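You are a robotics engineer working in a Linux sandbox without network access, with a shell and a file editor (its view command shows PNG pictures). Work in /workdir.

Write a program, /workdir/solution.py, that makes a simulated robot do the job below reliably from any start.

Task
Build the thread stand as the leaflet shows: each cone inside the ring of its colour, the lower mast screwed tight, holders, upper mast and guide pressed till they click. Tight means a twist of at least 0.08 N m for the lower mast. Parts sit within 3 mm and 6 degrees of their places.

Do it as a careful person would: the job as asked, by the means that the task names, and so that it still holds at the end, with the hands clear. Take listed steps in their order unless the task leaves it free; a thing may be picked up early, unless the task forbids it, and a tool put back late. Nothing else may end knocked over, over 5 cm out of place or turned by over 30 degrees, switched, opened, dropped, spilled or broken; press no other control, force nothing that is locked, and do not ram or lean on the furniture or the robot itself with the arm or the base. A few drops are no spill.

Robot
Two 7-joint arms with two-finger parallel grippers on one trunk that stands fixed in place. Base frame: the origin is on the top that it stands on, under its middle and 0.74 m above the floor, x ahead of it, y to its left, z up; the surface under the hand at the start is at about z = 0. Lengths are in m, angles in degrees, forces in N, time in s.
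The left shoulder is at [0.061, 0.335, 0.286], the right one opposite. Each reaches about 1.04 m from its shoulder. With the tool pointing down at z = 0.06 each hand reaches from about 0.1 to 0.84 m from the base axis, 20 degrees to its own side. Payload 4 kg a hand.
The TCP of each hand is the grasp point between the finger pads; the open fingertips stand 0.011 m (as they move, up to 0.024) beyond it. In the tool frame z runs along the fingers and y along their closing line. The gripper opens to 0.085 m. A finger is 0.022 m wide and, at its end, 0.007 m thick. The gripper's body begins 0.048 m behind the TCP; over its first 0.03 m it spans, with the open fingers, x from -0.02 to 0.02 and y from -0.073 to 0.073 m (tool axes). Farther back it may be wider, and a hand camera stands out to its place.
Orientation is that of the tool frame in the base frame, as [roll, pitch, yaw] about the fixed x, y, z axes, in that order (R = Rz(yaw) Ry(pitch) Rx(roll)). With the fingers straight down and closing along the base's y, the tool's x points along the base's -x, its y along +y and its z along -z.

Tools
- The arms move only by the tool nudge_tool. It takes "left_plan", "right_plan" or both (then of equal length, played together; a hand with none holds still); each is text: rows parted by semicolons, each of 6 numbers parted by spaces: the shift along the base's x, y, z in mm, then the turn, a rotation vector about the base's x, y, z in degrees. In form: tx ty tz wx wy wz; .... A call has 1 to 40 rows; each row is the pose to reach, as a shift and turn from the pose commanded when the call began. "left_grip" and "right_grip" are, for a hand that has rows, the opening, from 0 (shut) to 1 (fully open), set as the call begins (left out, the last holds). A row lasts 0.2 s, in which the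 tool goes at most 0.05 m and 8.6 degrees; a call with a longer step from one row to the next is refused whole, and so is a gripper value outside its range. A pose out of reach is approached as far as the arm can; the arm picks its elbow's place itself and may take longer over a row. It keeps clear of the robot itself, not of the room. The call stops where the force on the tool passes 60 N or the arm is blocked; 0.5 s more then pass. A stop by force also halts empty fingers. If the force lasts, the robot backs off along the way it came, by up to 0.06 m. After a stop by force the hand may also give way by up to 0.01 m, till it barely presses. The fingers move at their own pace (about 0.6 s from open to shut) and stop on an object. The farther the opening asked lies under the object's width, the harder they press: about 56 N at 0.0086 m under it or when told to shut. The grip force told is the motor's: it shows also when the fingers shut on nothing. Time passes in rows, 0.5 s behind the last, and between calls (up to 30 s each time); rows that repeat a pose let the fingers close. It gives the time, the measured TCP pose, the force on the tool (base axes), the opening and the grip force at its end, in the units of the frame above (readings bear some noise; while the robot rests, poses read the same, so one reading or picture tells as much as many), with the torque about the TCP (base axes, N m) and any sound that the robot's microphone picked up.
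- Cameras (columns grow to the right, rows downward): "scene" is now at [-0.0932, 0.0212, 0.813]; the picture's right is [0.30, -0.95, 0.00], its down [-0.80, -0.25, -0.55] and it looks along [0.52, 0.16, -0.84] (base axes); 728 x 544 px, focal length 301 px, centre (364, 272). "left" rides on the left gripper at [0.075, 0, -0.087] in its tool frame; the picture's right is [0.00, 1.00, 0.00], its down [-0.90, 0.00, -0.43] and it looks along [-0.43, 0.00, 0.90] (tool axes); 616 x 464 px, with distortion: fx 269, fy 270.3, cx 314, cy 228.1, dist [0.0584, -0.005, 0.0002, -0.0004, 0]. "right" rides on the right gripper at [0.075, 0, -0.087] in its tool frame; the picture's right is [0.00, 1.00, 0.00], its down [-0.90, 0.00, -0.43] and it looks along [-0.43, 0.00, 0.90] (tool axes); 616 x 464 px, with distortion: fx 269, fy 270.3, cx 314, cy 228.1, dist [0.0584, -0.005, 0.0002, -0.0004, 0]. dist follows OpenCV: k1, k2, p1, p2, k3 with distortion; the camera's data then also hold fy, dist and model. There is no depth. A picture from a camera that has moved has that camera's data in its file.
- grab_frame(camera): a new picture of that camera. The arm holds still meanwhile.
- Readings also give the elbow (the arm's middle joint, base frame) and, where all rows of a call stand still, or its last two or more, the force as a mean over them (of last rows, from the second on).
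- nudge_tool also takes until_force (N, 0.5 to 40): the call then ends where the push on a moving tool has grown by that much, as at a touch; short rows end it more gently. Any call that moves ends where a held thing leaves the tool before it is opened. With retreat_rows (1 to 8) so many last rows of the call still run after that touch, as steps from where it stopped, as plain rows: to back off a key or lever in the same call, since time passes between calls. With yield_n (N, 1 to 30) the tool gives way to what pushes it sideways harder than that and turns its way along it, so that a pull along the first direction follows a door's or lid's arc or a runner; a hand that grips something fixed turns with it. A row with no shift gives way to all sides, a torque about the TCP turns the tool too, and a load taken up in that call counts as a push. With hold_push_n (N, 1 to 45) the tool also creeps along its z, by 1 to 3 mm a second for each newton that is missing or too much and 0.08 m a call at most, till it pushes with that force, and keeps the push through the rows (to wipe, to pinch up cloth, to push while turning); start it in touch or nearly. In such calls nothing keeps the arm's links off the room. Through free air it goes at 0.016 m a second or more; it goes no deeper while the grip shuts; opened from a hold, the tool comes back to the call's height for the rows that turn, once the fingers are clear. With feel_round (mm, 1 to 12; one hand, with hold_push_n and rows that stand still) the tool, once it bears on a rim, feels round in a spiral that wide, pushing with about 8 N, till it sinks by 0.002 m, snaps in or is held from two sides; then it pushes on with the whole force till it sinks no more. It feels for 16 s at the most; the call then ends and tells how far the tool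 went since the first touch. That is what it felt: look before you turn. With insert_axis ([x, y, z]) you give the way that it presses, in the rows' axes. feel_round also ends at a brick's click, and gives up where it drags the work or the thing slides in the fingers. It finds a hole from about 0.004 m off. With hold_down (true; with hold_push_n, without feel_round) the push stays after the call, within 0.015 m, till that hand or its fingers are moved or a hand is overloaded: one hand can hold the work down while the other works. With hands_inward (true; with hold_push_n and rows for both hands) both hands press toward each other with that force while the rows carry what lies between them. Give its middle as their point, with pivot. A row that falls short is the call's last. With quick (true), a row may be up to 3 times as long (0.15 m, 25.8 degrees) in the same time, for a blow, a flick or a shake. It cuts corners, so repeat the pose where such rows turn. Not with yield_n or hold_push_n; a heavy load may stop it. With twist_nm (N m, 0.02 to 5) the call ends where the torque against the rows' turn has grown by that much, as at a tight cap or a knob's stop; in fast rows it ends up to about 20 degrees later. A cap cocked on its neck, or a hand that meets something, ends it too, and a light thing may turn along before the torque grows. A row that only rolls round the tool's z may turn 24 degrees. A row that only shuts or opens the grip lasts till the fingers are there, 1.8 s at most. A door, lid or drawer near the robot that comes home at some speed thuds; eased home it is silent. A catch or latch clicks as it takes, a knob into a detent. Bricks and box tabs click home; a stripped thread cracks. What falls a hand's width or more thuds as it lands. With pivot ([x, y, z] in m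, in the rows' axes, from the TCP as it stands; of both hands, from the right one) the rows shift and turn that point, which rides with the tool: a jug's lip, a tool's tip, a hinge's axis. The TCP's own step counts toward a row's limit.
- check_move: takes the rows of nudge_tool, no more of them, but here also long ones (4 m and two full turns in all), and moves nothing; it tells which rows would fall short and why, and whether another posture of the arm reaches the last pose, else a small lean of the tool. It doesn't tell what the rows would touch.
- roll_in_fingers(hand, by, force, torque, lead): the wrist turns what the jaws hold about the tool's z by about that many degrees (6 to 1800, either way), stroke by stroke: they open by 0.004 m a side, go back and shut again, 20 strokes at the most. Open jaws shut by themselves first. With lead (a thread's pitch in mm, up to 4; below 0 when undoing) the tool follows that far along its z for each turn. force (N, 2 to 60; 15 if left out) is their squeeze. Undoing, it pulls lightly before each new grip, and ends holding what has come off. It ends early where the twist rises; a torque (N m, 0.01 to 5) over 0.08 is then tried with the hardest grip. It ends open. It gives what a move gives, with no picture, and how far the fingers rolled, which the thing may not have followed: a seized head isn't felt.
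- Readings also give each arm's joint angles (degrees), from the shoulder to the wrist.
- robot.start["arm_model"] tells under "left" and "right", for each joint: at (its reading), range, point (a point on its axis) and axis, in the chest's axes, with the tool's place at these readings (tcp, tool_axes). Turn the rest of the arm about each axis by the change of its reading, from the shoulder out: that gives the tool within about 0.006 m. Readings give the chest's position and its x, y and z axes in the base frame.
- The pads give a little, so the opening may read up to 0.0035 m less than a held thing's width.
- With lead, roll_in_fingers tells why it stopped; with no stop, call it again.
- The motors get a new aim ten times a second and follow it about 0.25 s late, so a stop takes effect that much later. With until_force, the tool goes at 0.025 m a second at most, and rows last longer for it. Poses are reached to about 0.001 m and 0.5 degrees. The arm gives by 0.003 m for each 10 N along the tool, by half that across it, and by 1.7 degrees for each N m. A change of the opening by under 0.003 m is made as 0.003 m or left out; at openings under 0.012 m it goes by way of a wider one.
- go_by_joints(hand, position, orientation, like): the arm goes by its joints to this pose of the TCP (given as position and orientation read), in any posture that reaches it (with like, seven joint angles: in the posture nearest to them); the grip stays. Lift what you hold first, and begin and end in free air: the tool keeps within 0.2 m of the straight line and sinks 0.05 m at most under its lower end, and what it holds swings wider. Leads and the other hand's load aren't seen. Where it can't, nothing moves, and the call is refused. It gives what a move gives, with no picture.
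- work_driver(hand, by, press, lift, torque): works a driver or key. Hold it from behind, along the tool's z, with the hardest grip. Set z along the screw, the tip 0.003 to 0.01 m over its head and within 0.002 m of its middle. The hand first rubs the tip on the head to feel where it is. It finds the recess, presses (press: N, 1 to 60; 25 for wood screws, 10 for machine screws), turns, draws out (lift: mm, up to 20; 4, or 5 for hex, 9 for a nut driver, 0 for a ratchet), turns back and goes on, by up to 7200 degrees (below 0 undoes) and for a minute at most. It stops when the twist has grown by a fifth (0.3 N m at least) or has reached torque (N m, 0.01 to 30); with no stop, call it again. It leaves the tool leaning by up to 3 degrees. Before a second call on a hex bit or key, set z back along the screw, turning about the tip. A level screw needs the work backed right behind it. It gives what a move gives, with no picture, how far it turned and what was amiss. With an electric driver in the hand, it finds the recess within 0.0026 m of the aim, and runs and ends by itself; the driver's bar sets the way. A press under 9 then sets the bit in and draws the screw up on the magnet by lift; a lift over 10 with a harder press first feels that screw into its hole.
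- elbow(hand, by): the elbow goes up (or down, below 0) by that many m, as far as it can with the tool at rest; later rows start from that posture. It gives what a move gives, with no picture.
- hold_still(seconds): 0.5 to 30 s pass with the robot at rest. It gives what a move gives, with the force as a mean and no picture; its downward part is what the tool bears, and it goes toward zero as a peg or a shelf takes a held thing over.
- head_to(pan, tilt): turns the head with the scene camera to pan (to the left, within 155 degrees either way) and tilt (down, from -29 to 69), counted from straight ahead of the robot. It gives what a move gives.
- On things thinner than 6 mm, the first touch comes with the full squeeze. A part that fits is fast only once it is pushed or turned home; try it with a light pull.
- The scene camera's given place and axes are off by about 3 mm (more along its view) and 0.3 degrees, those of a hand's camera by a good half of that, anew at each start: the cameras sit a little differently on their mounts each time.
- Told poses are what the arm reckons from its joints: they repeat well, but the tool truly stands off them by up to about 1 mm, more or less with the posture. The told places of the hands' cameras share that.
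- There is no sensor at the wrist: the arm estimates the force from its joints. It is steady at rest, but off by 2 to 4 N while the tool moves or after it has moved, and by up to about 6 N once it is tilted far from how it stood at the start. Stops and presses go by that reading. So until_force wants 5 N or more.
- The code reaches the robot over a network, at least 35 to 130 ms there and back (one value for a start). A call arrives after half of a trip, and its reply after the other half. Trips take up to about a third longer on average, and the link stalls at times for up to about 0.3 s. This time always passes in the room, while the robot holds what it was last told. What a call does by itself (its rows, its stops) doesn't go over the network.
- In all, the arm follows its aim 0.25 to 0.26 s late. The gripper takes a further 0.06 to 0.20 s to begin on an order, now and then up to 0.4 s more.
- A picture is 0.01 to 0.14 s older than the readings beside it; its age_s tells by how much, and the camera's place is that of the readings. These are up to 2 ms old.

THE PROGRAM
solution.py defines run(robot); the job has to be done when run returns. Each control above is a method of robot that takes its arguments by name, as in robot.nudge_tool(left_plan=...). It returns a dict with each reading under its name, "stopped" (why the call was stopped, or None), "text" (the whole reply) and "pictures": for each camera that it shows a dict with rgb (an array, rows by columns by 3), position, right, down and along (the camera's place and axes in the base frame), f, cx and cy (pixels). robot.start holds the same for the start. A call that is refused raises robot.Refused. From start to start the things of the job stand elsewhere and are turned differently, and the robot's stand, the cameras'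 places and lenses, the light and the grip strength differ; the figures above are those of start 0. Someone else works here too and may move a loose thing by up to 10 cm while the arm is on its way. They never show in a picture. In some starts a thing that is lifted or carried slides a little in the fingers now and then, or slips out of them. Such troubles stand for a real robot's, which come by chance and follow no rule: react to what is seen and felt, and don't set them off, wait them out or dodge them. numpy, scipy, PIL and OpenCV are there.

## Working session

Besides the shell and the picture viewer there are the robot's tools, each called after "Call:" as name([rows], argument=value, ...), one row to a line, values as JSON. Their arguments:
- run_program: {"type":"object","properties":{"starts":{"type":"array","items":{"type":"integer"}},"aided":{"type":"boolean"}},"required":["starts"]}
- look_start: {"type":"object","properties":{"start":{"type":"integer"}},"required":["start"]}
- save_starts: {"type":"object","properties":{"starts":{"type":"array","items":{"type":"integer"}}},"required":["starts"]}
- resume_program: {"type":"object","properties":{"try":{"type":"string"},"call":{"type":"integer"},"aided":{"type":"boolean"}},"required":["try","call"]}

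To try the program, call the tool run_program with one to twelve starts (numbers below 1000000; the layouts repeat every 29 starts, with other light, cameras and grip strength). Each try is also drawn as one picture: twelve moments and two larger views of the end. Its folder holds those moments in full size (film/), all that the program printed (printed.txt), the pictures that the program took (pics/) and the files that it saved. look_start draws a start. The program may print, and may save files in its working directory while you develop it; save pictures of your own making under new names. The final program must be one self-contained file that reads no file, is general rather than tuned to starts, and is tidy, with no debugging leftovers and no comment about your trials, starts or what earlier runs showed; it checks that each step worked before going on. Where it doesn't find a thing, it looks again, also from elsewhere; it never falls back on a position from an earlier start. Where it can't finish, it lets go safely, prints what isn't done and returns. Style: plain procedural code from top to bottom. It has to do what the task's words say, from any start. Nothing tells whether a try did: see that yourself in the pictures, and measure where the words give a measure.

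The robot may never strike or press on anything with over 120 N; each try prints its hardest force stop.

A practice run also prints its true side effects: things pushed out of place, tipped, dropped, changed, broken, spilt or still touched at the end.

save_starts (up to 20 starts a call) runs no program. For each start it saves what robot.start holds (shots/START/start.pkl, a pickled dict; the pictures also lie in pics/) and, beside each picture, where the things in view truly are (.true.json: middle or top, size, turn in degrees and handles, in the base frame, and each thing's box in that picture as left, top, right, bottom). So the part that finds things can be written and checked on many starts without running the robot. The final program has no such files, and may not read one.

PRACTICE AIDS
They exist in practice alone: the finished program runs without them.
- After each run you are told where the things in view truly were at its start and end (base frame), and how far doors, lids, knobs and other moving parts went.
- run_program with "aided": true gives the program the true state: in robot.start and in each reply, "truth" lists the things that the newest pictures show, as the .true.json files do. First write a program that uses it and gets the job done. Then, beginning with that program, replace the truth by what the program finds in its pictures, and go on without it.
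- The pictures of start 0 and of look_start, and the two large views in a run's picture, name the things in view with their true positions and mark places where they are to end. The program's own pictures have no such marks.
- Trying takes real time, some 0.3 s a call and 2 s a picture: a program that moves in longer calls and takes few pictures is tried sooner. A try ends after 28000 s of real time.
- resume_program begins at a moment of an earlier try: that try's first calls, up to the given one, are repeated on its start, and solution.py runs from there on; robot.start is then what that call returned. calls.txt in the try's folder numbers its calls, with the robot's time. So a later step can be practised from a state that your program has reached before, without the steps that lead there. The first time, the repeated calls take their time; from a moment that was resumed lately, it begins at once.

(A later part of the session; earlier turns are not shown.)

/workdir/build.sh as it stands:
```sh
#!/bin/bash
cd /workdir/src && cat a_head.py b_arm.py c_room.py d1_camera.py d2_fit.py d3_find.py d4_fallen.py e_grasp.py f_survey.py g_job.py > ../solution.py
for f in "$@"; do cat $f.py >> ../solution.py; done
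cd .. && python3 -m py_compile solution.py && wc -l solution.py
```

```bash
cd /workdir && cat src/d1_camera.py && sed -n 70,95p src/d3_find.py
```

```text
# ---------------------------------------------------------------- pictures

# Colours are taken as log(red / green), called warm, and log(green / blue), called sallow.
WOOD_COLOUR = (0.18, 0.31)


def lattice(*ranges):
    return np.stack(np.meshgrid(*ranges, indexing="ij"), -1).reshape(-1, len(ranges))


def aim_camera(view):
    """Sets the view's place and axes from the told ones and what is known of the camera's mount."""
    mount = S["mount"][view["camera"]]
    view["position"] = view["told position"] + mount[:3] @ view["told axes"]
    view["axes"] = turn_matrix(mount[3:]) @ view["told axes"]


def project(view, points):
    """Pixel column, row and depth of points."""
    local = (points - view["position"].astype(points.dtype)) @ view["axes"].T.astype(points.dtype)
    depth = np.maximum(local[..., 2], 0.01)
    x, y = local[..., 0] / depth, local[..., 1] / depth
    k1, k2, p1, p2, k3 = view["dist"]
    r2 = np.minimum(x * x + y * y, 3)
    gain = 1 + r2 * (k1 + r2 * (k2 + r2 * k3))
    return (view["cx"] + view["f"] * (x * gain + 2 * p1 * x * y + p2 * (r2 + 2 * x * x)),
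            view["cy"] + view["fy"] * (y * gain + 2 * p2 * x * y + p1 * (r2 + 2 * y * y)), depth)


def pixels(view, points):
    return np.stack(project(view, points)[:2], -1)


def sample(image, u, v):
    """The image at these places, and 0 outside it."""
    shape, count = np.shape(u), np.size(u)
    maps = [np.resize(np.clip(a, -9, 9999).astype(np.float32), (count // 1024 + 1, 1024)) for a in (u, v)]
    values = cv2.remap(image, *maps, cv2.INTER_LINEAR, borderMode=cv2.BORDER_CONSTANT)
    return values.reshape(-1, *image.shape[2:])[:count].reshape(*shape, *image.shape[2:])


def ramp(values, low, high):
    return np.clip((values - low) / (high - low), 0, 1).astype(np.float32)


def disk(radius):
    return cv2.getStructuringElement(cv2.MORPH_ELLIPSE, (2 * radius + 1, 2 * radius + 1))


def fill_hull(mask, view, points, value=1):
    hull = cv2.convexHull(np.round(np.clip(pixels(view, np.asarray(points, float)), -3000, 3000)).astype(np.int32))
    cv2.fillConvexPoly(mask, hull, value)


def fill_rods(mask, view, rods, margin):
    for a, b, radius in rods:
        axes = axes_of({"axis": unit(b - a), "yaw": 0.0})
        rim = (radius + margin) * heading(np.arange(0, 360, 15)) @ axes.T
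        if project(view, a)[2] > 0.1:
            fill_hull(mask, view, np.vstack([a + rim - margin * axes[:, 2], b + rim + margin * axes[:, 2]]))


def gripper_mask(view, p, axes, width):
    """The pixels that the hand's own fingers cover."""
    mask, tip, half = np.zeros(view["rgb"].shape[:2], np.uint8), fingertip(width), width / 2
    pad = [(half - 0.001, tip), (half + 0.007, tip), (half + 0.015, tip - 0.038), (half - 0.001, tip - 0.038)]
    inner = [(half + 0.001, tip - 0.038), (half + 0.015, tip - 0.035), (half + 0.018, tip - 0.044), (0.024, -0.085),
             (0.007, -0.085)]
    outer = [(half + 0.010, tip - 0.042), (half + 0.029, tip - 0.040), (0.064 + 0.16 * width, -0.061 - 0.2 * width),
             (0.03, -0.085)]
    palm = [(0, -0.048), (0.03, -0.048), (0.04, -0.085), (0, -0.085)]
    for corners, depth in ((pad, 0.0115), (inner, 0.017), (outer, 0.014), (palm, 0.012)):
        for side in (-1, 1):
            fill_hull(mask, view, [p + axes @ (x, side * y, z) for y, z in corners for x in (-depth, depth)])
    return cv2.dilate(mask, disk(2)) > 0


def table_colour(view, rgb, warm, sallow):
    """The commonest colour in the work area that is near to what this camera has shown of the table so far."""
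    plan = lattice(np.arange(0.0, 0.7, 0.004), np.arange(-0.7, 0.7, 0.004), [0.0])
    if "base" in S:
        out = np.linalg.norm(plan - S["base"]["foot"], axis=1)
        plan = plan[(out > BASE_RADIUS + 0.02) & (out < 0.45)]
    warm, sallow, light, shown = sample(np.dstack([warm, sallow, rgb.max(-1), view["open"]]),
                                        *project(view, plan)[:2]).T
    likely = (shown > 0.99) & (light > 60) & (light < 250)
    earlier = S["table colours"][view["camera"]]
    usual = np.median(earlier or [WOOD_COLOUR], 0)
    steps = 0.01 * (np.arange(-7, 8) if len(earlier) >= 3 else np.arange(-15, 16))
    counts = np.histogram2d(warm[likely] - usual[0], sallow[likely] - usual[1], [steps, steps])[0]
    counts = ndimage.gaussian_filter(counts, 1.5)
    peak = np.array(np.unravel_index(counts.argmax(), counts.shape))
    if counts.sum() < 300 or peak.min() == 0 or peak.max() == len(counts) - 1:
        return usual
    earlier.append(usual + steps[peak] + 0.005)
    return earlier[-1]


def colour_classes(view):
    """How much each pixel looks like each material, judged against the colour of the table."""
    rgb = cv2.GaussianBlur(view["rgb"], (0, 0), 0.7)
    red, green, blue = np.log(rgb + 6).transpose(2, 0, 1)
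    usual = np.float32(table_colour(view, rgb, red - green, green - blue))
    warm, sallow = red - green - usual[0], green - blue - usual[1]
    warm = np.where(rgb[..., 0] > 250, np.maximum(warm, 0), warm)
    glare = ramp(rgb[..., 1], 246, 252) * ramp(rgb[..., 2], 234, 224)
    sallow = sallow * (1 - glare) + np.maximum(sallow, 0) * glare
    table = ramp(abs(warm), 0.15, 0.11) * ramp(sallow, -0.15, -0.10) * ramp(sallow, 0.24, 0.16) * view["open"]
    small = cv2.resize(np.dstack([table, table * green]), None, fx=0.125, fy=0.125, interpolation=cv2.INTER_AREA)
    small = cv2.GaussianBlur(small, (0, 0), 3) + 0.01 * small.mean((0, 1)) + 1e-6
    light = green - cv2.resize(small[..., 1] / small[..., 0], green.shape[::-1])
    grey = ramp(sallow, -0.11, -0.19) * ramp(sallow, -0.52, -0.42) * ramp(warm, -0.33, -0.26) * ramp(warm, 0.15, 0.05)
    leafy = sallow - 0.3 * warm
    view["class"] = {
        "warm": np.clip(warm, -0.5, 0.5), "sallow": np.clip(sallow, -0.7, 0.5),
        "table": table, "lit": ramp(light, -0.55, -0.35), "grey": grey, "washed": ramp(rgb[..., 1], 246, 252),
        "dark": grey * ramp(light, -0.25, -0.5), "pale": grey * ramp(light, -0.9, -0.55),
        "red": ramp(warm, 0.15, 0.35) * ramp(sallow, 0.02, -0.08),
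        "blue": ramp(sallow, -0.38, -0.5) * ramp(leafy, -0.3, -0.38),
        "yellow": ramp(sallow, 0.14, 0.3) * ramp(abs(warm), 0.35, 0.25),
        "teal": ramp(warm, -0.26, -0.36) * ramp(leafy, 0.03, -0.02) * ramp(leafy, -0.33, -0.25),
        "mat": ramp(warm, -0.26, -0.36) * ramp(leafy, -0.01, 0.03),
        "wood": (ramp(warm + 0.4 * sallow, 0.05, 0.11) * ramp(warm, 0.3, 0.22)
                 * ramp(sallow, -0.08, -0.02) * ramp(sallow, 0.3, 0.2))}


def edge_maps(view):
    """For each pixel, the direction of its edge as a doubled angle, weighted by how sure the edge is."""
    tone = np.sqrt(view["rgb"] + 4)
    view["tone"] = cv2.GaussianBlur(tone + 1.2 * (tone - tone.mean(-1, keepdims=True)), (0, 0), 0.7)
    gx, gy = (cv2.Sobel(view["tone"], -1, dx, 1 - dx, scale=0.125) for dx in (1, 0))
    xx, xy, yy = (gx * gx).sum(-1), (gx * gy).sum(-1), (gy * gy).sum(-1)
    view["edges"] = np.dstack([xx - yy, 2 * xy]) * (view["open"] / (xx + yy + 0.12))[..., None]


def dazzled(picture):
    """Whether a camera takes in so much light that the table is as white to it as paper."""
    rgb = np.asarray(picture["rgb"])
    return bool((rgb[:len(rgb) // 2].min(-1) > 240).mean() > 0.55)


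def make_view(camera, picture):
    """A picture with its camera's data and the maps of colours and edges made from it."""
    view = {"camera": camera, "rgb": np.asarray(picture["rgb"], np.float32),
            "told position": np.array(picture["position"], float),
            "told axes": np.array([picture["right"], picture["down"], picture["along"]], float),
            "f": float(picture["f"]), "fy": float(picture.get("fy", picture["f"])),
            "cx": float(picture["cx"]), "cy": float(picture["cy"]),
            "dist": [float(k) for k in picture.get("dist", [0] * 5)]}
    aim_camera(view)
    view["open"] = np.ones(view["rgb"].shape[:2], np.float32)
    if camera in HANDS:
        view["tool"] = measured(camera)
        view["open"][gripper_mask(view, *view["tool"], opening(camera))] = 0
    colour_classes(view)
    edge_maps(view)
    mark_bulk(view)
    del view["rgb"]
    view["class"] = {name: image.astype(np.float16) for name, image in view["class"].items()}
    return view


def snap(camera):
    return make_view(camera, S["robot"].grab_frame(camera=camera)["pictures"][camera])
        shifts = np.round(RING_CIRCLE * heading(yaw + 120 * np.arange(3))[:, :2] / PLAN_CELL).astype(int)
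        trial = np.prod([np.roll(ring, -shift, (0, 1)) for ring, shift in zip(rings, shifts)], 0)
        yaws[trial > score] = yaw
        score = np.maximum(score, trial)
    best, found = 0.45, None
    for cell in peaks(score, 5, 0.03):
        base = {"kind": "base", "foot": grid[cell].astype(float), "axis": UP, "yaw": yaws[cell]}
        base = fit_on_table(base, views, built_parts(base))
        worth = min(base_match(base, views), 2 * score[cell])
        if worth > best:
            best, found = worth, base
    return found


def base_match(base, views):
    matches = np.array([edge_match(base, view, built_parts(base)) for view in views])
    return float(matches[:, 0] @ matches[:, 1] / (matches[:, 1].sum() + 20))


def calibrate(views):
    """Finds how each camera sits on its mount, and the base's place, from the rings in all views.
    Each view may also stand a little off its told place."""
    base, seen = S["base"], []
    for view in views:
        fitted = fit_on_table(base, [view], reach=0.012)
        points, at, normals = outline(fitted, view)
```

```bash
cd /workdir && ./build.sh && python3 wrap.py; md5sum solution.py; cp solution.py tmp/solution_v10.py; cp -r src tmp/src_bak10; grep -n "open(\|pickle\|truth" solution.py
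```

```text
2349 solution.py
8e642448ebabe28ecb9b60fda1e78a78  solution.py
```

Call:
run_program(starts=[3103,3128,3104,3105,3106])

```text
start 3103: the program ran to its end; ended at 1013 s after 480 calls; force stops 0; side effects: none; picture: runs/041_start3103/film.png
truly, at the start (base frame, m): thread stand base middle [0.4, 0.131, 0.034], turned 178.0 degrees; cone cup middle [0.612, 0.243, 0.006], turned 69.0 degrees; red thread cone middle [0.137, 0.186, 0.05], turned 144.0 degrees; cone cup middle [0.599, 0.153, 0.006], turned -80.0 degrees; blue thread cone middle [0.348, 0.303, 0.05], turned -130.0 degrees; cone cup middle [0.748, 0.144, 0.006], turned -45.0 degrees; yellow thread cone middle [0.26, 0.336, 0.05], turned 157.0 degrees; cone holder middle [0.714, 0.223, 0.02], turned -85.0 degrees; cone holder middle [0.764, 0.042, 0.02], turned 10.0 degrees; cone holder middle [0.62, 0.044, 0.02], turned -20.0 degrees; lower mast middle [0.482, -0.018, 0.01], turned 29.0 degrees; upper mast middle [0.172, 0.019, 0.055], turned 180.0 degrees; thread guide middle [0.882, 0.107, 0.011], turned 108.0 degrees; thread stand leaflet middle [0.32, -0.15, 0.133], turned 178.0 degrees; new comb middle [0.405, -0.324, 0.016], turned 0.0 degrees; music box leaflet middle [0.765, -0.137, 0.133], turned 0.0 degrees
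truly, at the end (base frame, m): thread stand base middle [0.4, 0.131, 0.034], turned 178.0 degrees; cone cup middle [0.401, 0.19, 0.022], turned -31.0 degrees; red thread cone middle [0.402, 0.192, 0.07], turned 154.0 degrees; cone cup middle [0.451, 0.099, 0.022], turned -130.0 degrees; blue thread cone middle [0.346, 0.104, 0.07], turned -130.0 degrees; cone cup middle [0.347, 0.103, 0.022], turned -35.0 degrees; yellow thread cone middle [0.45, 0.099, 0.07], turned 97.0 degrees; lower mast middle [0.4, 0.131, 0.066], turned 22.0 degrees; upper mast middle [0.4, 0.131, 0.144], turned -136.0 degrees; thread guide middle [0.386, 0.124, 0.187], turned -62.0 degrees; motor middle [-0.115, -0.31, 0.018], turned 0.0 degrees; receiver middle [-0.058, -0.305, 0.009], turned 0.0 degrees
Trouble: the holder is no longer where it was
The stand is built.

start 3128: the program ran to its end; ended at 1130 s after 533 calls; force stops 0; side effects: none; picture: runs/041_start3128/film.png
truly, at the start (base frame, m): thread stand base middle [0.426, 0.265, 0.034], turned 150.0 degrees; cone cup middle [0.346, 0.545, 0.006], turned 50.0 degrees; red thread cone middle [0.328, -0.037, 0.05], turned 157.0 degrees; cone cup middle [0.463, 0.623, 0.006], turned 46.0 degrees; blue thread cone middle [0.181, 0.355, 0.05], turned -109.0 degrees; cone cup middle [0.521, 0.486, 0.006], turned 133.0 degrees; yellow thread cone middle [0.146, 0.065, 0.05], turned -141.0 degrees; cone holder middle [0.583, 0.393, 0.02], turned 154.0 degrees; cone holder middle [0.768, 0.455, 0.02], turned 17.0 degrees; cone holder middle [0.644, 0.315, 0.02], turned -143.0 degrees; lower mast middle [0.253, -0.089, 0.01], turned 86.0 degrees; upper mast middle [0.267, 0.074, 0.055], turned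 -114.0 degrees; thread guide middle [0.721, 0.587, 0.011], turned -7.0 degrees; thread stand leaflet middle [0.564, -0.04, 0.133], turned -138.0 degrees; peg block middle [0.278, 0.1, 0.011], turned -114.0 degrees
truly, at the end (base frame, m): thread stand base middle [0.426, 0.265, 0.034], turned 151.0 degrees; cone cup middle [0.366, 0.264, 0.022], turned -20.0 degrees; red thread cone middle [0.457, 0.317, 0.07], turned -145.0 degrees; cone cup middle [0.457, 0.213, 0.022], turned -14.0 degrees; blue thread cone middle [0.366, 0.265, 0.07], turned -59.0 degrees; cone cup middle [0.456, 0.317, 0.022], turned 143.0 degrees; yellow thread cone middle [0.456, 0.214, 0.07], turned -131.0 degrees; cone holder middle [0.456, 0.213, 0.04], turned -23.0 degrees; lower mast middle [0.426, 0.265, 0.066], turned -21.0 degrees; upper mast middle [0.426, 0.265, 0.144], turned -75.0 degrees; thread guide middle [0.411, 0.265, 0.187], turned -91.0 degrees; flybar middle [0.112, -0.496, 0.009], turned 45.0 degrees; building stand middle [0.166, -0.576, 0.01], turned 45.0 degrees
Trouble: the lower is not between the fingers
Trouble: the lower is not between the fingers
Trouble: the left hand was stopped on its way: stopped in row 5 (left hand): the held thing left the tool; the commanded pose is now the measured one
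The stand is built.

start 3104: the program ran to its end; ended at 911 s after 443 calls; force stops 0; side effects: none; picture: runs/041_start3104/film.png
truly, at the start (base frame, m): thread stand base middle [0.401, 0.105, 0.034], turned 179.0 degrees; cone cup middle [0.675, 0.251, 0.006], turned -87.0 degrees; red thread cone middle [0.093, 0.056, 0.05], turned -152.0 degrees; cone cup middle [0.579, 0.113, 0.006], turned -39.0 degrees; blue thread cone middle [0.202, 0.263, 0.05], turned -84.0 degrees; cone cup middle [0.485, 0.274, 0.006], turned -95.0 degrees; yellow thread cone middle [0.096, 0.206, 0.05], turned 129.0 degrees; cone holder middle [0.794, 0.051, 0.02], turned -30.0 degrees; cone holder middle [0.726, 0.104, 0.02], turned 85.0 degrees; cone holder middle [0.661, 0.034, 0.02], turned 102.0 degrees; lower mast middle [0.401, -0.033, 0.01], turned 47.0 degrees; upper mast middle [0.185, 0.061, 0.055], turned -174.0 degrees; thread guide middle [0.799, 0.276, 0.011], turned 59.0 degrees; thread stand leaflet middle [0.323, -0.177, 0.133], turned 179.0 degrees; music box leaflet middle [0.765, -0.137, 0.133], turned 0.0 degrees; peg block middle [0.213, 0.063, 0.011], turned -174.0 degrees
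truly, at the end (base frame, m): thread stand base middle [0.4, 0.104, 0.034], turned 178.0 degrees; cone cup middle [0.347, 0.075, 0.022], turned -87.0 degrees; red thread cone middle [0.403, 0.164, 0.07], turned -92.0 degrees; cone cup middle [0.402, 0.164, 0.022], turned -79.0 degrees; blue thread cone middle [0.348, 0.075, 0.07], turned -74.0 degrees; cone cup middle [0.452, 0.073, 0.022], turned -155.0 degrees; yellow thread cone middle [0.452, 0.074, 0.07], turned 179.0 degrees; cone holder middle [0.452, 0.073, 0.04], turned 61.0 degrees; lower mast middle [0.4, 0.104, 0.066], turned 109.0 degrees; upper mast middle [0.4, 0.104, 0.144], turned 165.0 degrees; thread guide middle [0.413, 0.097, 0.187], turned 60.0 degrees; motor middle [-0.115, -0.31, 0.018], turned 0.0 degrees; receiver middle [-0.058, -0.305, 0.009], turned 0.0 degrees
Trouble: the left hand was stopped on its way: stopped in row 4 (left hand): the held thing left the tool; the commanded pose is now the measured one
The stand is built.

start 3105: the program ran to its end; ended at 1010 s after 457 calls; force stops 0; side effects: none; picture: runs/041_start3105/film.png
truly, at the start (base frame, m): thread stand base middle [0.397, 0.27, 0.034], turned -139.0 degrees; cone cup middle [0.436, 0.551, 0.006], turned 159.0 degrees; red thread cone middle [0.187, 0.122, 0.05], turned 76.0 degrees; cone cup middle [0.525, 0.366, 0.006], turned -135.0 degrees; blue thread cone middle [0.213, -0.06, 0.05], turned 133.0 degrees; cone cup middle [0.63, 0.319, 0.006], turned -154.0 degrees; yellow thread cone middle [0.032, 0.12, 0.05], turned -146.0 degrees; cone holder middle [0.476, 0.471, 0.02], turned -42.0 degrees; cone holder middle [0.558, 0.456, 0.02], turned -142.0 degrees; cone holder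 middle [0.695, 0.39, 0.02], turned 34.0 degrees; lower mast middle [0.141, -0.004, 0.01], turned 138.0 degrees; upper mast middle [0.352, 0.009, 0.055], turned -116.0 degrees; thread guide middle [0.617, 0.597, 0.011], turned 176.0 degrees; thread stand leaflet middle [0.52, -0.032, 0.133], turned -137.0 degrees; peg block middle [0.364, 0.034, 0.011], turned -116.0 degrees
truly, at the end (base frame, m): thread stand base middle [0.398, 0.27, 0.034], turned -139.0 degrees; cone cup middle [0.378, 0.213, 0.022], turned 119.0 degrees; red thread cone middle [0.359, 0.316, 0.07], turned 126.0 degrees; cone cup middle [0.359, 0.316, 0.022], turned -165.0 degrees; blue thread cone middle [0.378, 0.214, 0.07], turned 133.0 degrees; cone cup middle [0.457, 0.281, 0.022], turned 169.0 degrees; yellow thread cone middle [0.455, 0.281, 0.07], turned -99.0 degrees; cone holder middle [0.456, 0.281, 0.04], turned -67.0 degrees; cone holder middle [0.378, 0.214, 0.04], turned 171.0 degrees; lower mast middle [0.398, 0.27, 0.066], turned 124.0 degrees; upper mast middle [0.398, 0.27, 0.144], turned -105.0 degrees; thread guide middle [0.412, 0.273, 0.187], turned 101.0 degrees; flybar middle [0.112, -0.496, 0.009], turned 45.0 degrees; building stand middle [0.166, -0.576, 0.01], turned 45.0 degrees
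Trouble: something is where the lower was to go
Trouble: the holder is no longer where it was
The stand is built.

start 3106: the program ran to its end; ended at 875 s after 400 calls; force stops 0; side effects: none; picture: runs/041_start3106/film.png
truly, at the start (base frame, m): thread stand base middle [0.283, -0.137, 0.034], turned -91.0 degrees; cone cup middle [0.319, 0.129, 0.006], turned -60.0 degrees; red thread cone middle [0.361, -0.461, 0.05], turned 55.0 degrees; cone cup middle [0.133, 0.045, 0.006], turned -134.0 degrees; blue thread cone middle [0.453, -0.479, 0.05], turned 29.0 degrees; cone cup middle [0.341, 0.023, 0.006], turned -104.0 degrees; yellow thread cone middle [0.159, -0.365, 0.05], turned -85.0 degrees; cone holder middle [0.235, 0.143, 0.02], turned -155.0 degrees; cone holder middle [0.146, 0.189, 0.02], turned 107.0 degrees; cone holder middle [0.407, 0.211, 0.02], turned -49.0 degrees; lower mast middle [0.385, -0.358, 0.016], turned -102.0 degrees; upper mast middle [0.336, -0.346, 0.055], turned -80.0 degrees; thread guide middle [0.357, 0.342, 0.011], turned 70.0 degrees; thread stand leaflet middle [0.615, -0.232, 0.133], turned -90.0 degrees; music box leaflet middle [0.586, 0.215, 0.133], turned 90.0 degrees; peg block middle [0.332, -0.318, 0.011], turned -80.0 degrees
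truly, at the end (base frame, m): thread stand base middle [0.283, -0.137, 0.034], turned -91.0 degrees; cone cup middle [0.314, -0.085, 0.022], turned -111.0 degrees; red thread cone middle [0.223, -0.136, 0.07], turned 115.0 degrees; cone cup middle [0.311, -0.189, 0.022], turned -125.0 degrees; blue thread cone middle [0.312, -0.188, 0.07], turned 29.0 degrees; cone cup middle [0.222, -0.135, 0.022], turned -174.0 degrees; yellow thread cone middle [0.315, -0.086, 0.07], turned -174.0 degrees; cone holder middle [0.311, -0.19, 0.04], turned -31.0 degrees; lower mast middle [0.283, -0.137, 0.066], turned 101.0 degrees; upper mast middle [0.283, -0.137, 0.144], turned -39.0 degrees; thread guide middle [0.29, -0.15, 0.187], turned 28.0 degrees; small yellow t-shirt middle [0.176, -0.79, 0.034], its own corners (two of the hem, then the upper outer ends) [[0.08, -0.825, 0.007], [0.17, -0.831, 0.003], [0.245, -0.861, 0.002], [0.143, -0.695, 0.002]], the middle of its top edge [0.277, -0.753, 0.01], 23% lying open
The stand is built.
```

View /workdir/runs/041_start3128/film.png

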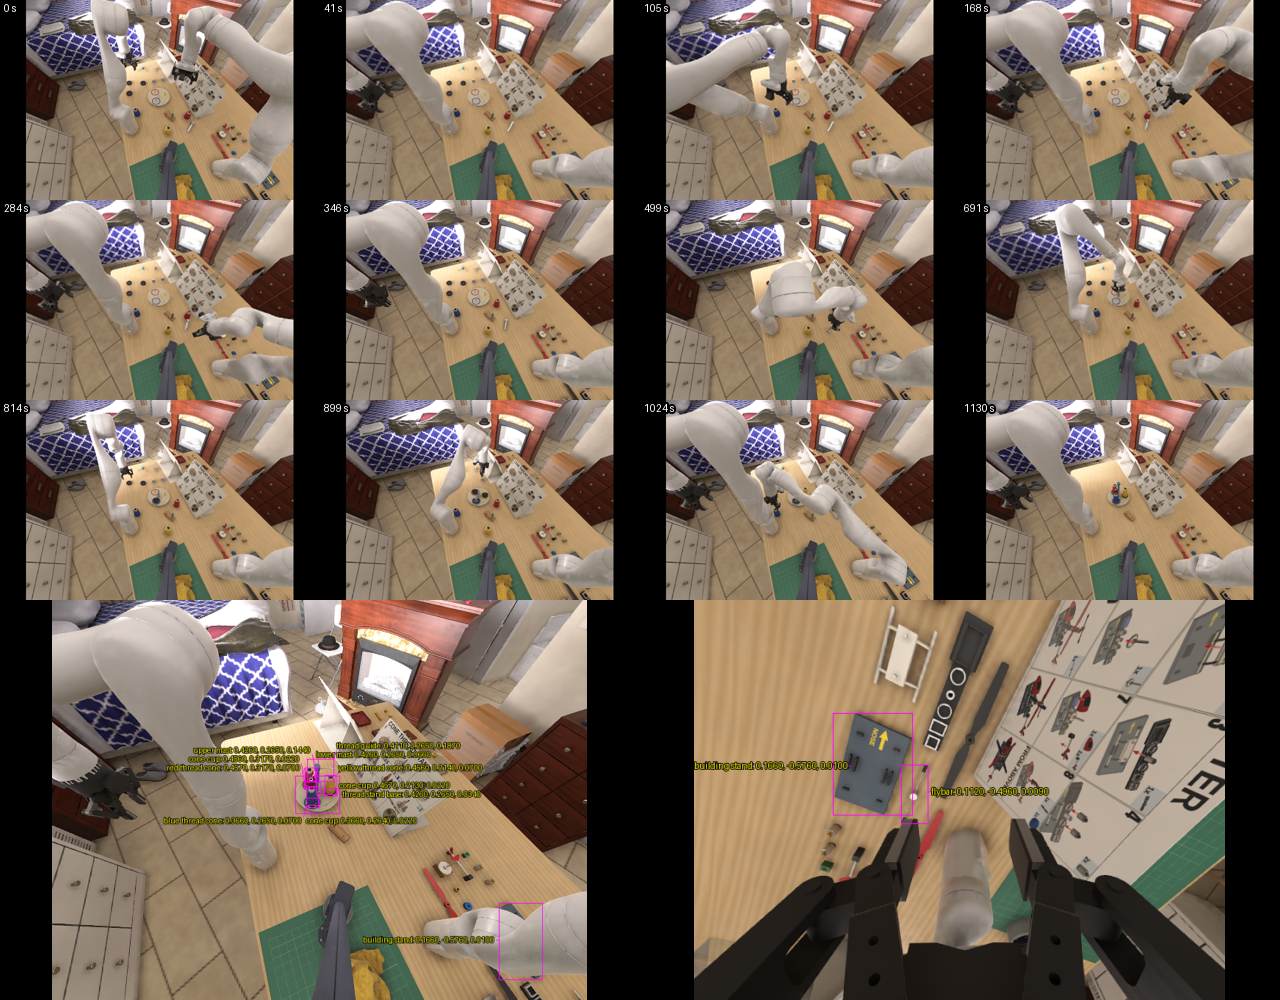

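Call:
run_program(starts=[3107,3108,3109,3110,3111])

```text
start 3107: the program ran to its end; ended at 762 s after 369 calls; force stops 0; side effects: none; picture: runs/042_start3107/film.png
truly, at the start (base frame, m): thread stand base middle [0.316, -0.148, 0.034], turned -89.0 degrees; cone cup middle [0.154, -0.059, 0.006], turned -107.0 degrees; cone cup middle [0.245, 0.044, 0.006], turned 168.0 degrees; blue thread cone middle [0.261, -0.307, 0.05], turned 21.0 degrees; cone cup middle [0.343, 0.071, 0.006], turned -5.0 degrees; yellow thread cone middle [0.259, -0.407, 0.05], turned -133.0 degrees; cone holder middle [0.164, 0.02, 0.02], turned 119.0 degrees; cone holder middle [0.329, 0.156, 0.02], turned 160.0 degrees; cone holder middle [0.174, 0.199, 0.02], turned -65.0 degrees; lower mast middle [0.147, -0.378, 0.01], turned 170.0 degrees; upper mast middle [0.385, -0.365, 0.055], turned -69.0 degrees; thread guide middle [0.389, 0.312, 0.011], turned -100.0 degrees; thread stand leaflet middle [0.582, -0.272, 0.133], turned -77.0 degrees; music box leaflet middle [0.586, 0.215, 0.133], turned 90.0 degrees; peg block middle [0.375, -0.339, 0.011], turned -69.0 degrees; main shaft middle [0.628, -0.62, 0.06], turned 90.0 degrees
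truly, at the end (base frame, m): thread stand base middle [0.316, -0.148, 0.034], turned -89.0 degrees; cone cup middle [0.255, -0.15, 0.022], turned -67.0 degrees; red thread cone middle [0.256, -0.15, 0.07], turned 114.0 degrees; cone cup middle [0.347, -0.199, 0.022], turned -152.0 degrees; blue thread cone middle [0.348, -0.2, 0.07], turned 32.0 degrees; cone cup middle [0.344, -0.095, 0.022], turned -34.0 degrees; yellow thread cone middle [0.344, -0.095, 0.07], turned -73.0 degrees; cone holder middle [0.347, -0.199, 0.04], turned 159.0 degrees; lower mast middle [0.316, -0.148, 0.066], turned 170.0 degrees; upper mast middle [0.316, -0.148, 0.144], turned -19.0 degrees; thread guide middle [0.301, -0.148, 0.187], turned -89.0 degrees; small yellow t-shirt middle [0.176, -0.79, 0.034], its own corners (two of the hem, then the upper outer ends) [[0.08, -0.825, 0.007], [0.17, -0.831, 0.003], [0.245, -0.861, 0.002], [0.143, -0.695, 0.002]], the middle of its top edge [0.277, -0.753, 0.01], 23% lying open
The stand is built.

start 3108: the program ran to its end; ended at 818 s after 395 calls; force stops 0; side effects: none; picture: runs/042_start3108/film.png
truly, at the start (base frame, m): thread stand base middle [0.375, 0.293, 0.034], turned -127.0 degrees; cone cup middle [0.304, 0.501, 0.006], turned -94.0 degrees; red thread cone middle [0.102, 0.063, 0.05], turned 78.0 degrees; cone cup middle [0.581, 0.251, 0.006], turned 43.0 degrees; blue thread cone middle [0.242, 0.108, 0.05], turned 180.0 degrees; cone cup middle [0.568, 0.393, 0.006], turned 149.0 degrees; yellow thread cone middle [0.153, 0.2, 0.05], turned -161.0 degrees; cone holder middle [0.495, 0.161, 0.02], turned 107.0 degrees; cone holder middle [0.451, 0.455, 0.02], turned 169.0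 degrees; cone holder middle [0.658, 0.422, 0.02], turned 101.0 degrees; lower mast middle [0.402, 0.06, 0.01], turned -56.0 degrees; upper mast middle [0.3, 0.02, 0.055], turned -129.0 degrees; thread guide middle [0.784, 0.494, 0.011], turned 40.0 degrees; thread stand leaflet middle [0.541, -0.045, 0.133], turned -130.0 degrees; peg block middle [0.318, 0.042, 0.011], turned -129.0 degrees
truly, at the end (base frame, m): thread stand base middle [0.375, 0.293, 0.034], turned -127.0 degrees; cone cup middle [0.43, 0.317, 0.022], turned -153.0 degrees; red thread cone middle [0.328, 0.328, 0.07], turned 169.0 degrees; cone cup middle [0.327, 0.328, 0.022], turned 74.0 degrees; blue thread cone middle [0.368, 0.233, 0.07], turned 167.0 degrees; cone cup middle [0.368, 0.233, 0.022], turned -173.0 degrees; yellow thread cone middle [0.431, 0.317, 0.07], turned 169.0 degrees; cone holder middle [0.368, 0.233, 0.04], turned 121.0 degrees; cone holder middle [0.43, 0.316, 0.04], turned 119.0 degrees; lower mast middle [0.375, 0.293, 0.066], turned -36.0 degrees; upper mast middle [0.375, 0.293, 0.144], turned -88.0 degrees; thread guide middle [0.373, 0.278, 0.187], turned -7.0 degrees; flybar middle [0.112, -0.496, 0.009], turned 45.0 degrees; building stand middle [0.166, -0.576, 0.01], turned 45.0 degrees
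The stand is built.

start 3109: the program ran to its end; ended at 825 s after 406 calls; force stops 0; side effects: none; picture: runs/042_start3109/film.png
truly, at the start (base frame, m): thread stand base middle [0.327, -0.097, 0.034], turned -92.0 degrees; cone cup middle [0.106, -0.027, 0.006], turned -62.0 degrees; red thread cone middle [0.199, -0.275, 0.05], turned 60.0 degrees; cone cup middle [0.312, 0.098, 0.006], turned -153.0 degrees; cone cup middle [0.429, 0.077, 0.006], turned -92.0 degrees; yellow thread cone middle [0.336, -0.406, 0.05], turned 106.0 degrees; cone holder middle [0.095, 0.179, 0.02], turned 114.0 degrees; cone holder middle [0.216, 0.1, 0.02], turned -118.0 degrees; cone holder middle [0.442, 0.205, 0.02], turned 97.0 degrees; lower mast middle [0.419, -0.349, 0.01], turned -42.0 degrees; upper mast middle [0.384, -0.32, 0.055], turned -91.0 degrees; thread guide middle [0.268, 0.363, 0.011], turned -151.0 degrees; thread stand leaflet middle [0.586, -0.187, 0.133], turned -91.0 degrees; peg block middle [0.385, -0.292, 0.011], turned -91.0 degrees; music box leaflet middle [0.586, 0.265, 0.133], turned 90.0 degrees
truly, at the end (base frame, m): thread stand base middle [0.327, -0.097, 0.034], turned -92.0 degrees; cone cup middle [0.355, -0.151, 0.022], turned 98.0 degrees; red thread cone middle [0.269, -0.096, 0.07], turned 60.0 degrees; cone cup middle [0.268, -0.095, 0.022], turned -162.0 degrees; blue thread cone middle [0.355, -0.151, 0.07], turned 14.0 degrees; cone cup middle [0.36, -0.046, 0.022], turned -132.0 degrees; yellow thread cone middle [0.36, -0.047, 0.07], turned 166.0 degrees; lower mast middle [0.327, -0.097, 0.066], turned -119.0 degrees; upper mast middle [0.327, -0.097, 0.144], turned -51.0 degrees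; thread guide middle [0.335, -0.084, 0.187], turned 148.0 degrees; small yellow t-shirt middle [0.176, -0.74, 0.034], its own corners (two of the hem, then the upper outer ends) [[0.08, -0.775, 0.007], [0.17, -0.781, 0.003], [0.245, -0.811, 0.002], [0.143, -0.645, 0.002]], the middle of its top edge [0.277, -0.703, 0.01], 23% lying open
The stand is built.

start 3110: the program ran to its end; ended at 721 s after 351 calls; force stops 0; side effects: none; picture: runs/042_start3110/film.png
truly, at the start (base frame, m): thread stand base middle [0.282, -0.036, 0.034], turned 84.0 degrees; cone cup middle [0.175, 0.14, 0.006], turned -82.0 degrees; red thread cone middle [0.309, -0.215, 0.05], turned 18.0 degrees; cone cup middle [0.321, 0.243, 0.006], turned 125.0 degrees; blue thread cone middle [0.178, -0.234, 0.05], turned 71.0 degrees; cone cup middle [0.311, 0.141, 0.006], turned 145.0 degrees; yellow thread cone middle [0.192, -0.35, 0.05], turned -5.0 degrees; cone holder middle [0.212, 0.354, 0.02], turned -5.0 degrees; cone holder middle [0.05, 0.174, 0.02], turned -171.0 degrees; cone holder middle [0.403, 0.21, 0.02], turned 83.0 degrees; lower mast middle [0.467, 0.133, 0.01], turned -9.0 degrees; upper mast middle [0.396, -0.249, 0.055], turned -80.0 degrees; thread guide middle [0.375, 0.428, 0.011], turned -74.0 degrees; music box leaflet middle [0.586, 0.315, 0.133], turned 90.0 degrees; thread stand leaflet middle [0.587, -0.203, 0.133], turned -77.0 degrees; peg block middle [0.391, -0.222, 0.011], turned -80.0 degrees
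truly, at the end (base frame, m): thread stand base middle [0.283, -0.038, 0.034], turned 85.0 degrees; cone cup middle [0.248, -0.087, 0.022], turned -142.0 degrees; red thread cone middle [0.343, -0.045, 0.07], turned 48.0 degrees; cone cup middle [0.343, -0.044, 0.022], turned 36.0 degrees; blue thread cone middle [0.258, 0.016, 0.07], turned 81.0 degrees; cone cup middle [0.258, 0.017, 0.022], turned 156.0 degrees; yellow thread cone middle [0.249, -0.088, 0.07], turned -115.0 degrees; cone holder middle [0.342, -0.043, 0.04], turned -40.0 degrees; cone holder middle [0.248, -0.087, 0.04], turned 30.0 degrees; lower mast middle [0.283, -0.038, 0.066], turned -132.0 degrees; upper mast middle [0.283, -0.038, 0.144], turned -79.0 degrees; thread guide middle [0.276, -0.024, 0.187], turned -155.0 degrees; small yellow t-shirt middle [0.176, -0.69, 0.034], its own corners (two of the hem, then the upper outer ends) [[0.08, -0.725, 0.007], [0.17, -0.731, 0.003], [0.245, -0.761, 0.002], [0.143, -0.595, 0.002]], the middle of its top edge [0.277, -0.653, 0.01], 23% lying open
The stand is built.

start 3111: the program ran to its end; ended at 767 s after 368 calls; force stops 0; side effects: none; picture: runs/042_start3111/film.png
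truly, at the start (base frame, m): thread stand base middle [0.389, 0.248, 0.034], turned -135.0 degrees; cone cup middle [0.343, 0.545, 0.006], turned 28.0 degrees; red thread cone middle [0.159, 0.255, 0.05], turned 50.0 degrees; cone cup middle [0.531, 0.552, 0.006], turned -109.0 degrees; blue thread cone middle [0.214, 0.376, 0.05], turned -161.0 degrees; cone cup middle [0.575, 0.338, 0.006], turned -64.0 degrees; yellow thread cone middle [0.206, 0.038, 0.05], turned 15.0 degrees; cone holder middle [0.56, 0.459, 0.02], turned 108.0 degrees; cone holder middle [0.427, 0.42, 0.02], turned 66.0 degrees; cone holder middle [0.673, 0.396, 0.02], turned -148.0 degrees; lower mast middle [0.318, 0.127, 0.01], turned -35.0 degrees; upper mast middle [0.324, 0.017, 0.055], turned -128.0 degrees; thread guide middle [0.686, 0.665, 0.011], turned 68.0 degrees; thread stand leaflet middle [0.518, -0.04, 0.133], turned -145.0 degrees; peg block middle [0.341, 0.039, 0.011], turned -128.0 degrees
truly, at the end (base frame, m): thread stand base middle [0.388, 0.247, 0.034], turned -135.0 degrees; cone cup middle [0.373, 0.189, 0.022], turned 28.0 degrees; red thread cone middle [0.346, 0.289, 0.07], turned 178.0 degrees; cone cup middle [0.446, 0.262, 0.022], turned 171.0 degrees; blue thread cone middle [0.374, 0.188, 0.07], turned 159.0 degrees; cone cup middle [0.346, 0.289, 0.022], turned -75.0 degrees; yellow thread cone middle [0.446, 0.262, 0.07], turned 65.0 degrees; cone holder middle [0.373, 0.189, 0.04], turned 171.0 degrees; cone holder middle [0.447, 0.262, 0.04], turned 171.0 degrees; lower mast middle [0.388, 0.247, 0.066], turned 17.0 degrees; upper mast middle [0.388, 0.247, 0.144], turned -89.0 degrees; thread guide middle [0.384, 0.232, 0.187], turned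 -16.0 degrees; flybar middle [0.112, -0.496, 0.009], turned 45.0 degrees; building stand middle [0.166, -0.576, 0.01], turned 45.0 degrees
The stand is built.
```

Call:
run_program(starts=[3112,3113,3114,3115,3116])

```text
start 3112: the program ran to its end; ended at 862 s after 425 calls; force stops 0; side effects: none; picture: runs/043_start3112/film.png
truly, at the start (base frame, m): thread stand base middle [0.4, 0.15, 0.034], turned 180.0 degrees; cone cup middle [0.769, 0.212, 0.006], turned 168.0 degrees; red thread cone middle [0.113, 0.03, 0.05], turned -127.0 degrees; cone cup middle [0.596, 0.208, 0.006], turned 158.0 degrees; blue thread cone middle [0.175, 0.372, 0.05], turned -127.0 degrees; cone cup middle [0.564, 0.027, 0.006], turned -171.0 degrees; yellow thread cone middle [0.176, 0.152, 0.05], turned 57.0 degrees; cone holder middle [0.68, 0.11, 0.02], turned 164.0 degrees; cone holder middle [0.61, 0.327, 0.02], turned 57.0 degrees; cone holder middle [0.649, 0.041, 0.02], turned 118.0 degrees; lower mast middle [0.335, 0.021, 0.01], turned 25.0 degrees; upper mast middle [0.196, 0.027, 0.055], turned 157.0 degrees; thread guide middle [0.812, 0.071, 0.011], turned 100.0 degrees; thread stand leaflet middle [0.29, -0.161, 0.133], turned 177.0 degrees; new comb middle [0.405, -0.324, 0.016], turned 0.0 degrees; music box leaflet middle [0.765, -0.137, 0.133], turned 0.0 degrees
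truly, at the end (base frame, m): thread stand base middle [0.4, 0.15, 0.034], turned 180.0 degrees; cone cup middle [0.453, 0.12, 0.022], turned -51.0 degrees; red thread cone middle [0.4, 0.211, 0.07], turned -106.0 degrees; cone cup middle [0.401, 0.21, 0.022], turned 108.0 degrees; blue thread cone middle [0.349, 0.121, 0.07], turned -42.0 degrees; cone cup middle [0.349, 0.12, 0.022], turned -141.0 degrees; yellow thread cone middle [0.453, 0.12, 0.07], turned -13.0 degrees; cone holder middle [0.452, 0.12, 0.04], turned -178.0 degrees; cone holder middle [0.4, 0.21, 0.04], turned -7.0 degrees; lower mast middle [0.4, 0.15, 0.066], turned -163.0 degrees; upper mast middle [0.4, 0.15, 0.144], turned 121.0 degrees; thread guide middle [0.4, 0.165, 0.187], turned -180.0 degrees; motor middle [-0.115, -0.31, 0.018], turned 0.0 degrees; receiver middle [-0.058, -0.305, 0.009], turned 0.0 degrees
Trouble: the cone is not between the fingers
The stand is built.

start 3113: the program ran to its end; ended at 1378 s after 650 calls; force stops 0; side effects: none; picture: runs/043_start3113/film.png
truly, at the start (base frame, m): thread stand base middle [0.324, -0.143, 0.034], turned -97.0 degrees; cone cup middle [0.11, 0.007, 0.006], turned 0.0 degrees; red thread cone middle [0.286, -0.541, 0.051], turned -26.0 degrees; cone cup middle [0.425, 0.289, 0.006], turned 101.0 degrees; blue thread cone middle [0.268, -0.412, 0.05], turned 93.0 degrees; cone cup middle [0.321, 0.053, 0.006], turned -87.0 degrees; yellow thread cone middle [0.37, -0.438, 0.05], turned 17.0 degrees; cone holder middle [0.149, 0.119, 0.02], turned -118.0 degrees; cone holder middle [0.145, -0.079, 0.02], turned 174.0 degrees; cone holder middle [0.409, 0.116, 0.02], turned -103.0 degrees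; lower mast middle [0.19, -0.447, 0.01], turned 156.0 degrees; upper mast middle [0.424, -0.357, 0.055], turned -84.0 degrees; thread guide middle [0.209, 0.243, 0.011], turned -150.0 degrees; music box leaflet middle [0.586, 0.215, 0.133], turned 90.0 degrees; thread stand leaflet middle [0.61, -0.251, 0.133], turned -92.0 degrees; peg block middle [0.421, -0.329, 0.011], turned -84.0 degrees
truly, at the end (base frame, m): thread stand base middle [0.324, -0.143, 0.034], turned -97.0 degrees; cone cup middle [0.361, -0.095, 0.022], turned -11.0 degrees; red thread cone middle [0.266, -0.136, 0.07], turned 45.0 degrees; cone cup middle [0.265, -0.136, 0.022], turned 120.0 degrees; blue thread cone middle [0.348, -0.199, 0.07], turned 79.0 degrees; cone cup middle [0.348, -0.198, 0.022], turned -58.0 degrees; yellow thread cone middle [0.361, -0.096, 0.07], turned 77.0 degrees; cone holder middle [0.347, -0.198, 0.04], turned -88.0 degrees; lower mast middle [0.324, -0.143, 0.066], turned -40.0 degrees; upper mast middle [0.324, -0.143, 0.144], turned -38.0 degrees; thread guide middle [0.333, -0.131, 0.187], turned 142.0 degrees; small yellow t-shirt middle [0.176, -0.79, 0.034], its own corners (two of the hem, then the upper outer ends) [[0.08, -0.825, 0.007], [0.17, -0.831, 0.003], [0.245, -0.861, 0.002], [0.143, -0.695, 0.002]], the middle of its top edge [0.277, -0.753, 0.01], 23% lying open
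Trouble: the cup is no longer where it was
Trouble: the holder is no longer where it was
Trouble: the right hand was stopped on its way: stopped in row 6 (right hand): the held thing left the tool; the commanded pose is now the measured one
Trouble: the cone is not between the fingers
The stand is built.

start 3114: the program ran to its end; ended at 760 s after 372 calls; force stops 0; side effects: none; picture: runs/043_start3114/film.png
truly, at the start (base frame, m): thread stand base middle [0.302, -0.133, 0.034], turned -88.0 degrees; cone cup middle [0.127, 0.137, 0.006], turned -170.0 degrees; red thread cone middle [0.412, -0.514, 0.05], turned 29.0 degrees; cone cup middle [0.289, 0.104, 0.006], turned -137.0 degrees; blue thread cone middle [0.222, -0.29, 0.05], turned -166.0 degrees; cone cup middle [0.404, 0.05, 0.006], turned 114.0 degrees; yellow thread cone middle [0.29, -0.383, 0.05], turned 101.0 degrees; cone holder middle [0.095, -0.018, 0.02], turned -145.0 degrees; cone holder middle [0.386, 0.192, 0.02], turned 87.0 degrees; cone holder middle [0.216, 0.019, 0.02], turned -94.0 degrees; lower mast middle [0.497, -0.393, 0.01], turned 145.0 degrees; upper mast middle [0.404, -0.405, 0.055], turned -74.0 degrees; thread guide middle [0.267, 0.237, 0.011], turned 0.0 degrees; music box leaflet middle [0.586, 0.215, 0.133], turned 90.0 degrees; thread stand leaflet middle [0.622, -0.234, 0.133], turned -88.0 degrees; peg block middle [0.396, -0.378, 0.011], turned -74.0 degrees
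truly, at the end (base frame, m): thread stand base middle [0.303, -0.133, 0.034], turned -88.0 degrees; cone cup middle [0.334, -0.184, 0.022], turned -160.0 degrees; red thread cone middle [0.243, -0.134, 0.07], turned 99.0 degrees; cone cup middle [0.243, -0.135, 0.022], turned -128.0 degrees; blue thread cone middle [0.335, -0.185, 0.07], turned -145.0 degrees; cone cup middle [0.331, -0.08, 0.022], turned 74.0 degrees; yellow thread cone middle [0.332, -0.081, 0.07], turned 150.0 degrees; cone holder middle [0.243, -0.135, 0.04], turned 90.0 degrees; cone holder middle [0.331, -0.08, 0.04], turned -139.0 degrees; lower mast middle [0.303, -0.133, 0.066], turned 78.0 degrees; upper mast middle [0.303, -0.133, 0.144], turned -26.0 degrees; thread guide middle [0.31, -0.146, 0.187], turned 30.0 degrees; small yellow t-shirt middle [0.176, -0.79, 0.034], its own corners (two of the hem, then the upper outer ends) [[0.08, -0.825, 0.007], [0.17, -0.831, 0.003], [0.245, -0.861, 0.002], [0.143, -0.695, 0.002]], the middle of its top edge [0.277, -0.753, 0.01], 23% lying open
The stand is built.

start 3115: the program ran to its end; ended at 856 s after 407 calls; force stops 0; side effects: none; picture: runs/043_start3115/film.png
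truly, at the start (base frame, m): thread stand base middle [0.427, 0.222, 0.034], turned -132.0 degrees; cone cup middle [0.397, 0.471, 0.006], turned -127.0 degrees; red thread cone middle [0.261, 0.103, 0.05], turned 176.0 degrees; cone cup middle [0.498, 0.388, 0.006], turned -80.0 degrees; blue thread cone middle [0.165, 0.072, 0.05], turned -127.0 degrees; cone cup middle [0.577, 0.31, 0.006], turned -117.0 degrees; yellow thread cone middle [0.176, -0.059, 0.05], turned 172.0 degrees; cone holder middle [0.643, 0.418, 0.02], turned -15.0 degrees; cone holder middle [0.369, 0.576, 0.02], turned 148.0 degrees; cone holder middle [0.689, 0.342, 0.02], turned 17.0 degrees; lower mast middle [0.172, 0.206, 0.01], turned 66.0 degrees; upper mast middle [0.326, 0.012, 0.055], turned -127.0 degrees; thread guide middle [0.631, 0.644, 0.011], turned -162.0 degrees; thread stand leaflet middle [0.539, -0.053, 0.133], turned -141.0 degrees; peg block middle [0.343, 0.034, 0.011], turned -127.0 degrees; main shaft middle [0.289, -0.317, 0.06], turned 45.0 degrees
truly, at the end (base frame, m): thread stand base middle [0.427, 0.222, 0.034], turned -132.0 degrees; cone cup middle [0.383, 0.262, 0.022], turned 173.0 degrees; red thread cone middle [0.383, 0.261, 0.07], turned -144.0 degrees; cone cup middle [0.485, 0.241, 0.022], turned -110.0 degrees; blue thread cone middle [0.415, 0.163, 0.07], turned -157.0 degrees; cone cup middle [0.415, 0.163, 0.022], turned -177.0 degrees; yellow thread cone middle [0.485, 0.24, 0.07], turned -129.0 degrees; cone holder middle [0.415, 0.163, 0.04], turned -11.0 degrees; lower mast middle [0.427, 0.222, 0.066], turned -138.0 degrees; upper mast middle [0.427, 0.222, 0.144], turned -95.0 degrees; thread guide middle [0.441, 0.227, 0.187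], turned 109.0 degrees; flybar middle [0.112, -0.496, 0.009], turned 45.0 degrees; building stand middle [0.166, -0.576, 0.01], turned 45.0 degrees
Trouble: the holder is no longer where it was
The stand is built.

start 3116: the program ran to its end; ended at 916 s after 448 calls; force stops 0; side effects: none; picture: runs/043_start3116/film.png
truly, at the start (base frame, m): thread stand base middle [0.214, -0.018, 0.034], turned -62.0 degrees; cone cup middle [0.134, 0.179, 0.006], turned -121.0 degrees; red thread cone middle [0.423, -0.38, 0.05], turned 66.0 degrees; cone cup middle [0.41, 0.102, 0.006], turned -16.0 degrees; blue thread cone middle [0.177, -0.211, 0.05], turned 173.0 degrees; cone cup middle [0.249, 0.351, 0.006], turned -118.0 degrees; yellow thread cone middle [0.282, -0.232, 0.05], turned 89.0 degrees; cone holder middle [0.135, 0.265, 0.02], turned -99.0 degrees; cone holder middle [0.322, 0.193, 0.02], turned 87.0 degrees; cone holder middle [0.402, 0.185, 0.02], turned -20.0 degrees; lower mast middle [0.078, -0.237, 0.01], turned 114.0 degrees; upper mast middle [0.405, -0.135, 0.055], turned -104.0 degrees; thread guide middle [0.372, 0.369, 0.011], turned 4.0 degrees; thread stand leaflet middle [0.575, -0.133, 0.133], turned -91.0 degrees; music box leaflet middle [0.586, 0.315, 0.133], turned 90.0 degrees; peg block middle [0.412, -0.108, 0.011], turned -104.0 degrees
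truly, at the end (base frame, m): thread stand base middle [0.214, -0.018, 0.034], turned -62.0 degrees; cone cup middle [0.266, -0.05, 0.022], turned -71.0 degrees; red thread cone middle [0.161, -0.047, 0.07], turned 145.0 degrees; cone cup middle [0.216, 0.041, 0.022], turned -26.0 degrees; blue thread cone middle [0.266, -0.051, 0.07], turned -177.0 degrees; cone cup middle [0.161, -0.047, 0.022], turned -49.0 degrees; yellow thread cone middle [0.216, 0.041, 0.07], turned 99.0 degrees; cone holder middle [0.265, -0.05, 0.04], turned 60.0 degrees; lower mast middle [0.214, -0.018, 0.066], turned -159.0 degrees; upper mast middle [0.214, -0.018, 0.144], turned -74.0 degrees; thread guide middle [0.201, -0.026, 0.187], turned -62.0 degrees; small yellow t-shirt middle [0.176, -0.69, 0.034], its own corners (two of the hem, then the upper outer ends) [[0.08, -0.725, 0.007], [0.17, -0.731, 0.003], [0.245, -0.761, 0.002], [0.143, -0.595, 0.002]], the middle of its top edge [0.277, -0.653, 0.01], 23% lying open
Trouble: the cup is no longer where it was
The stand is built.
```

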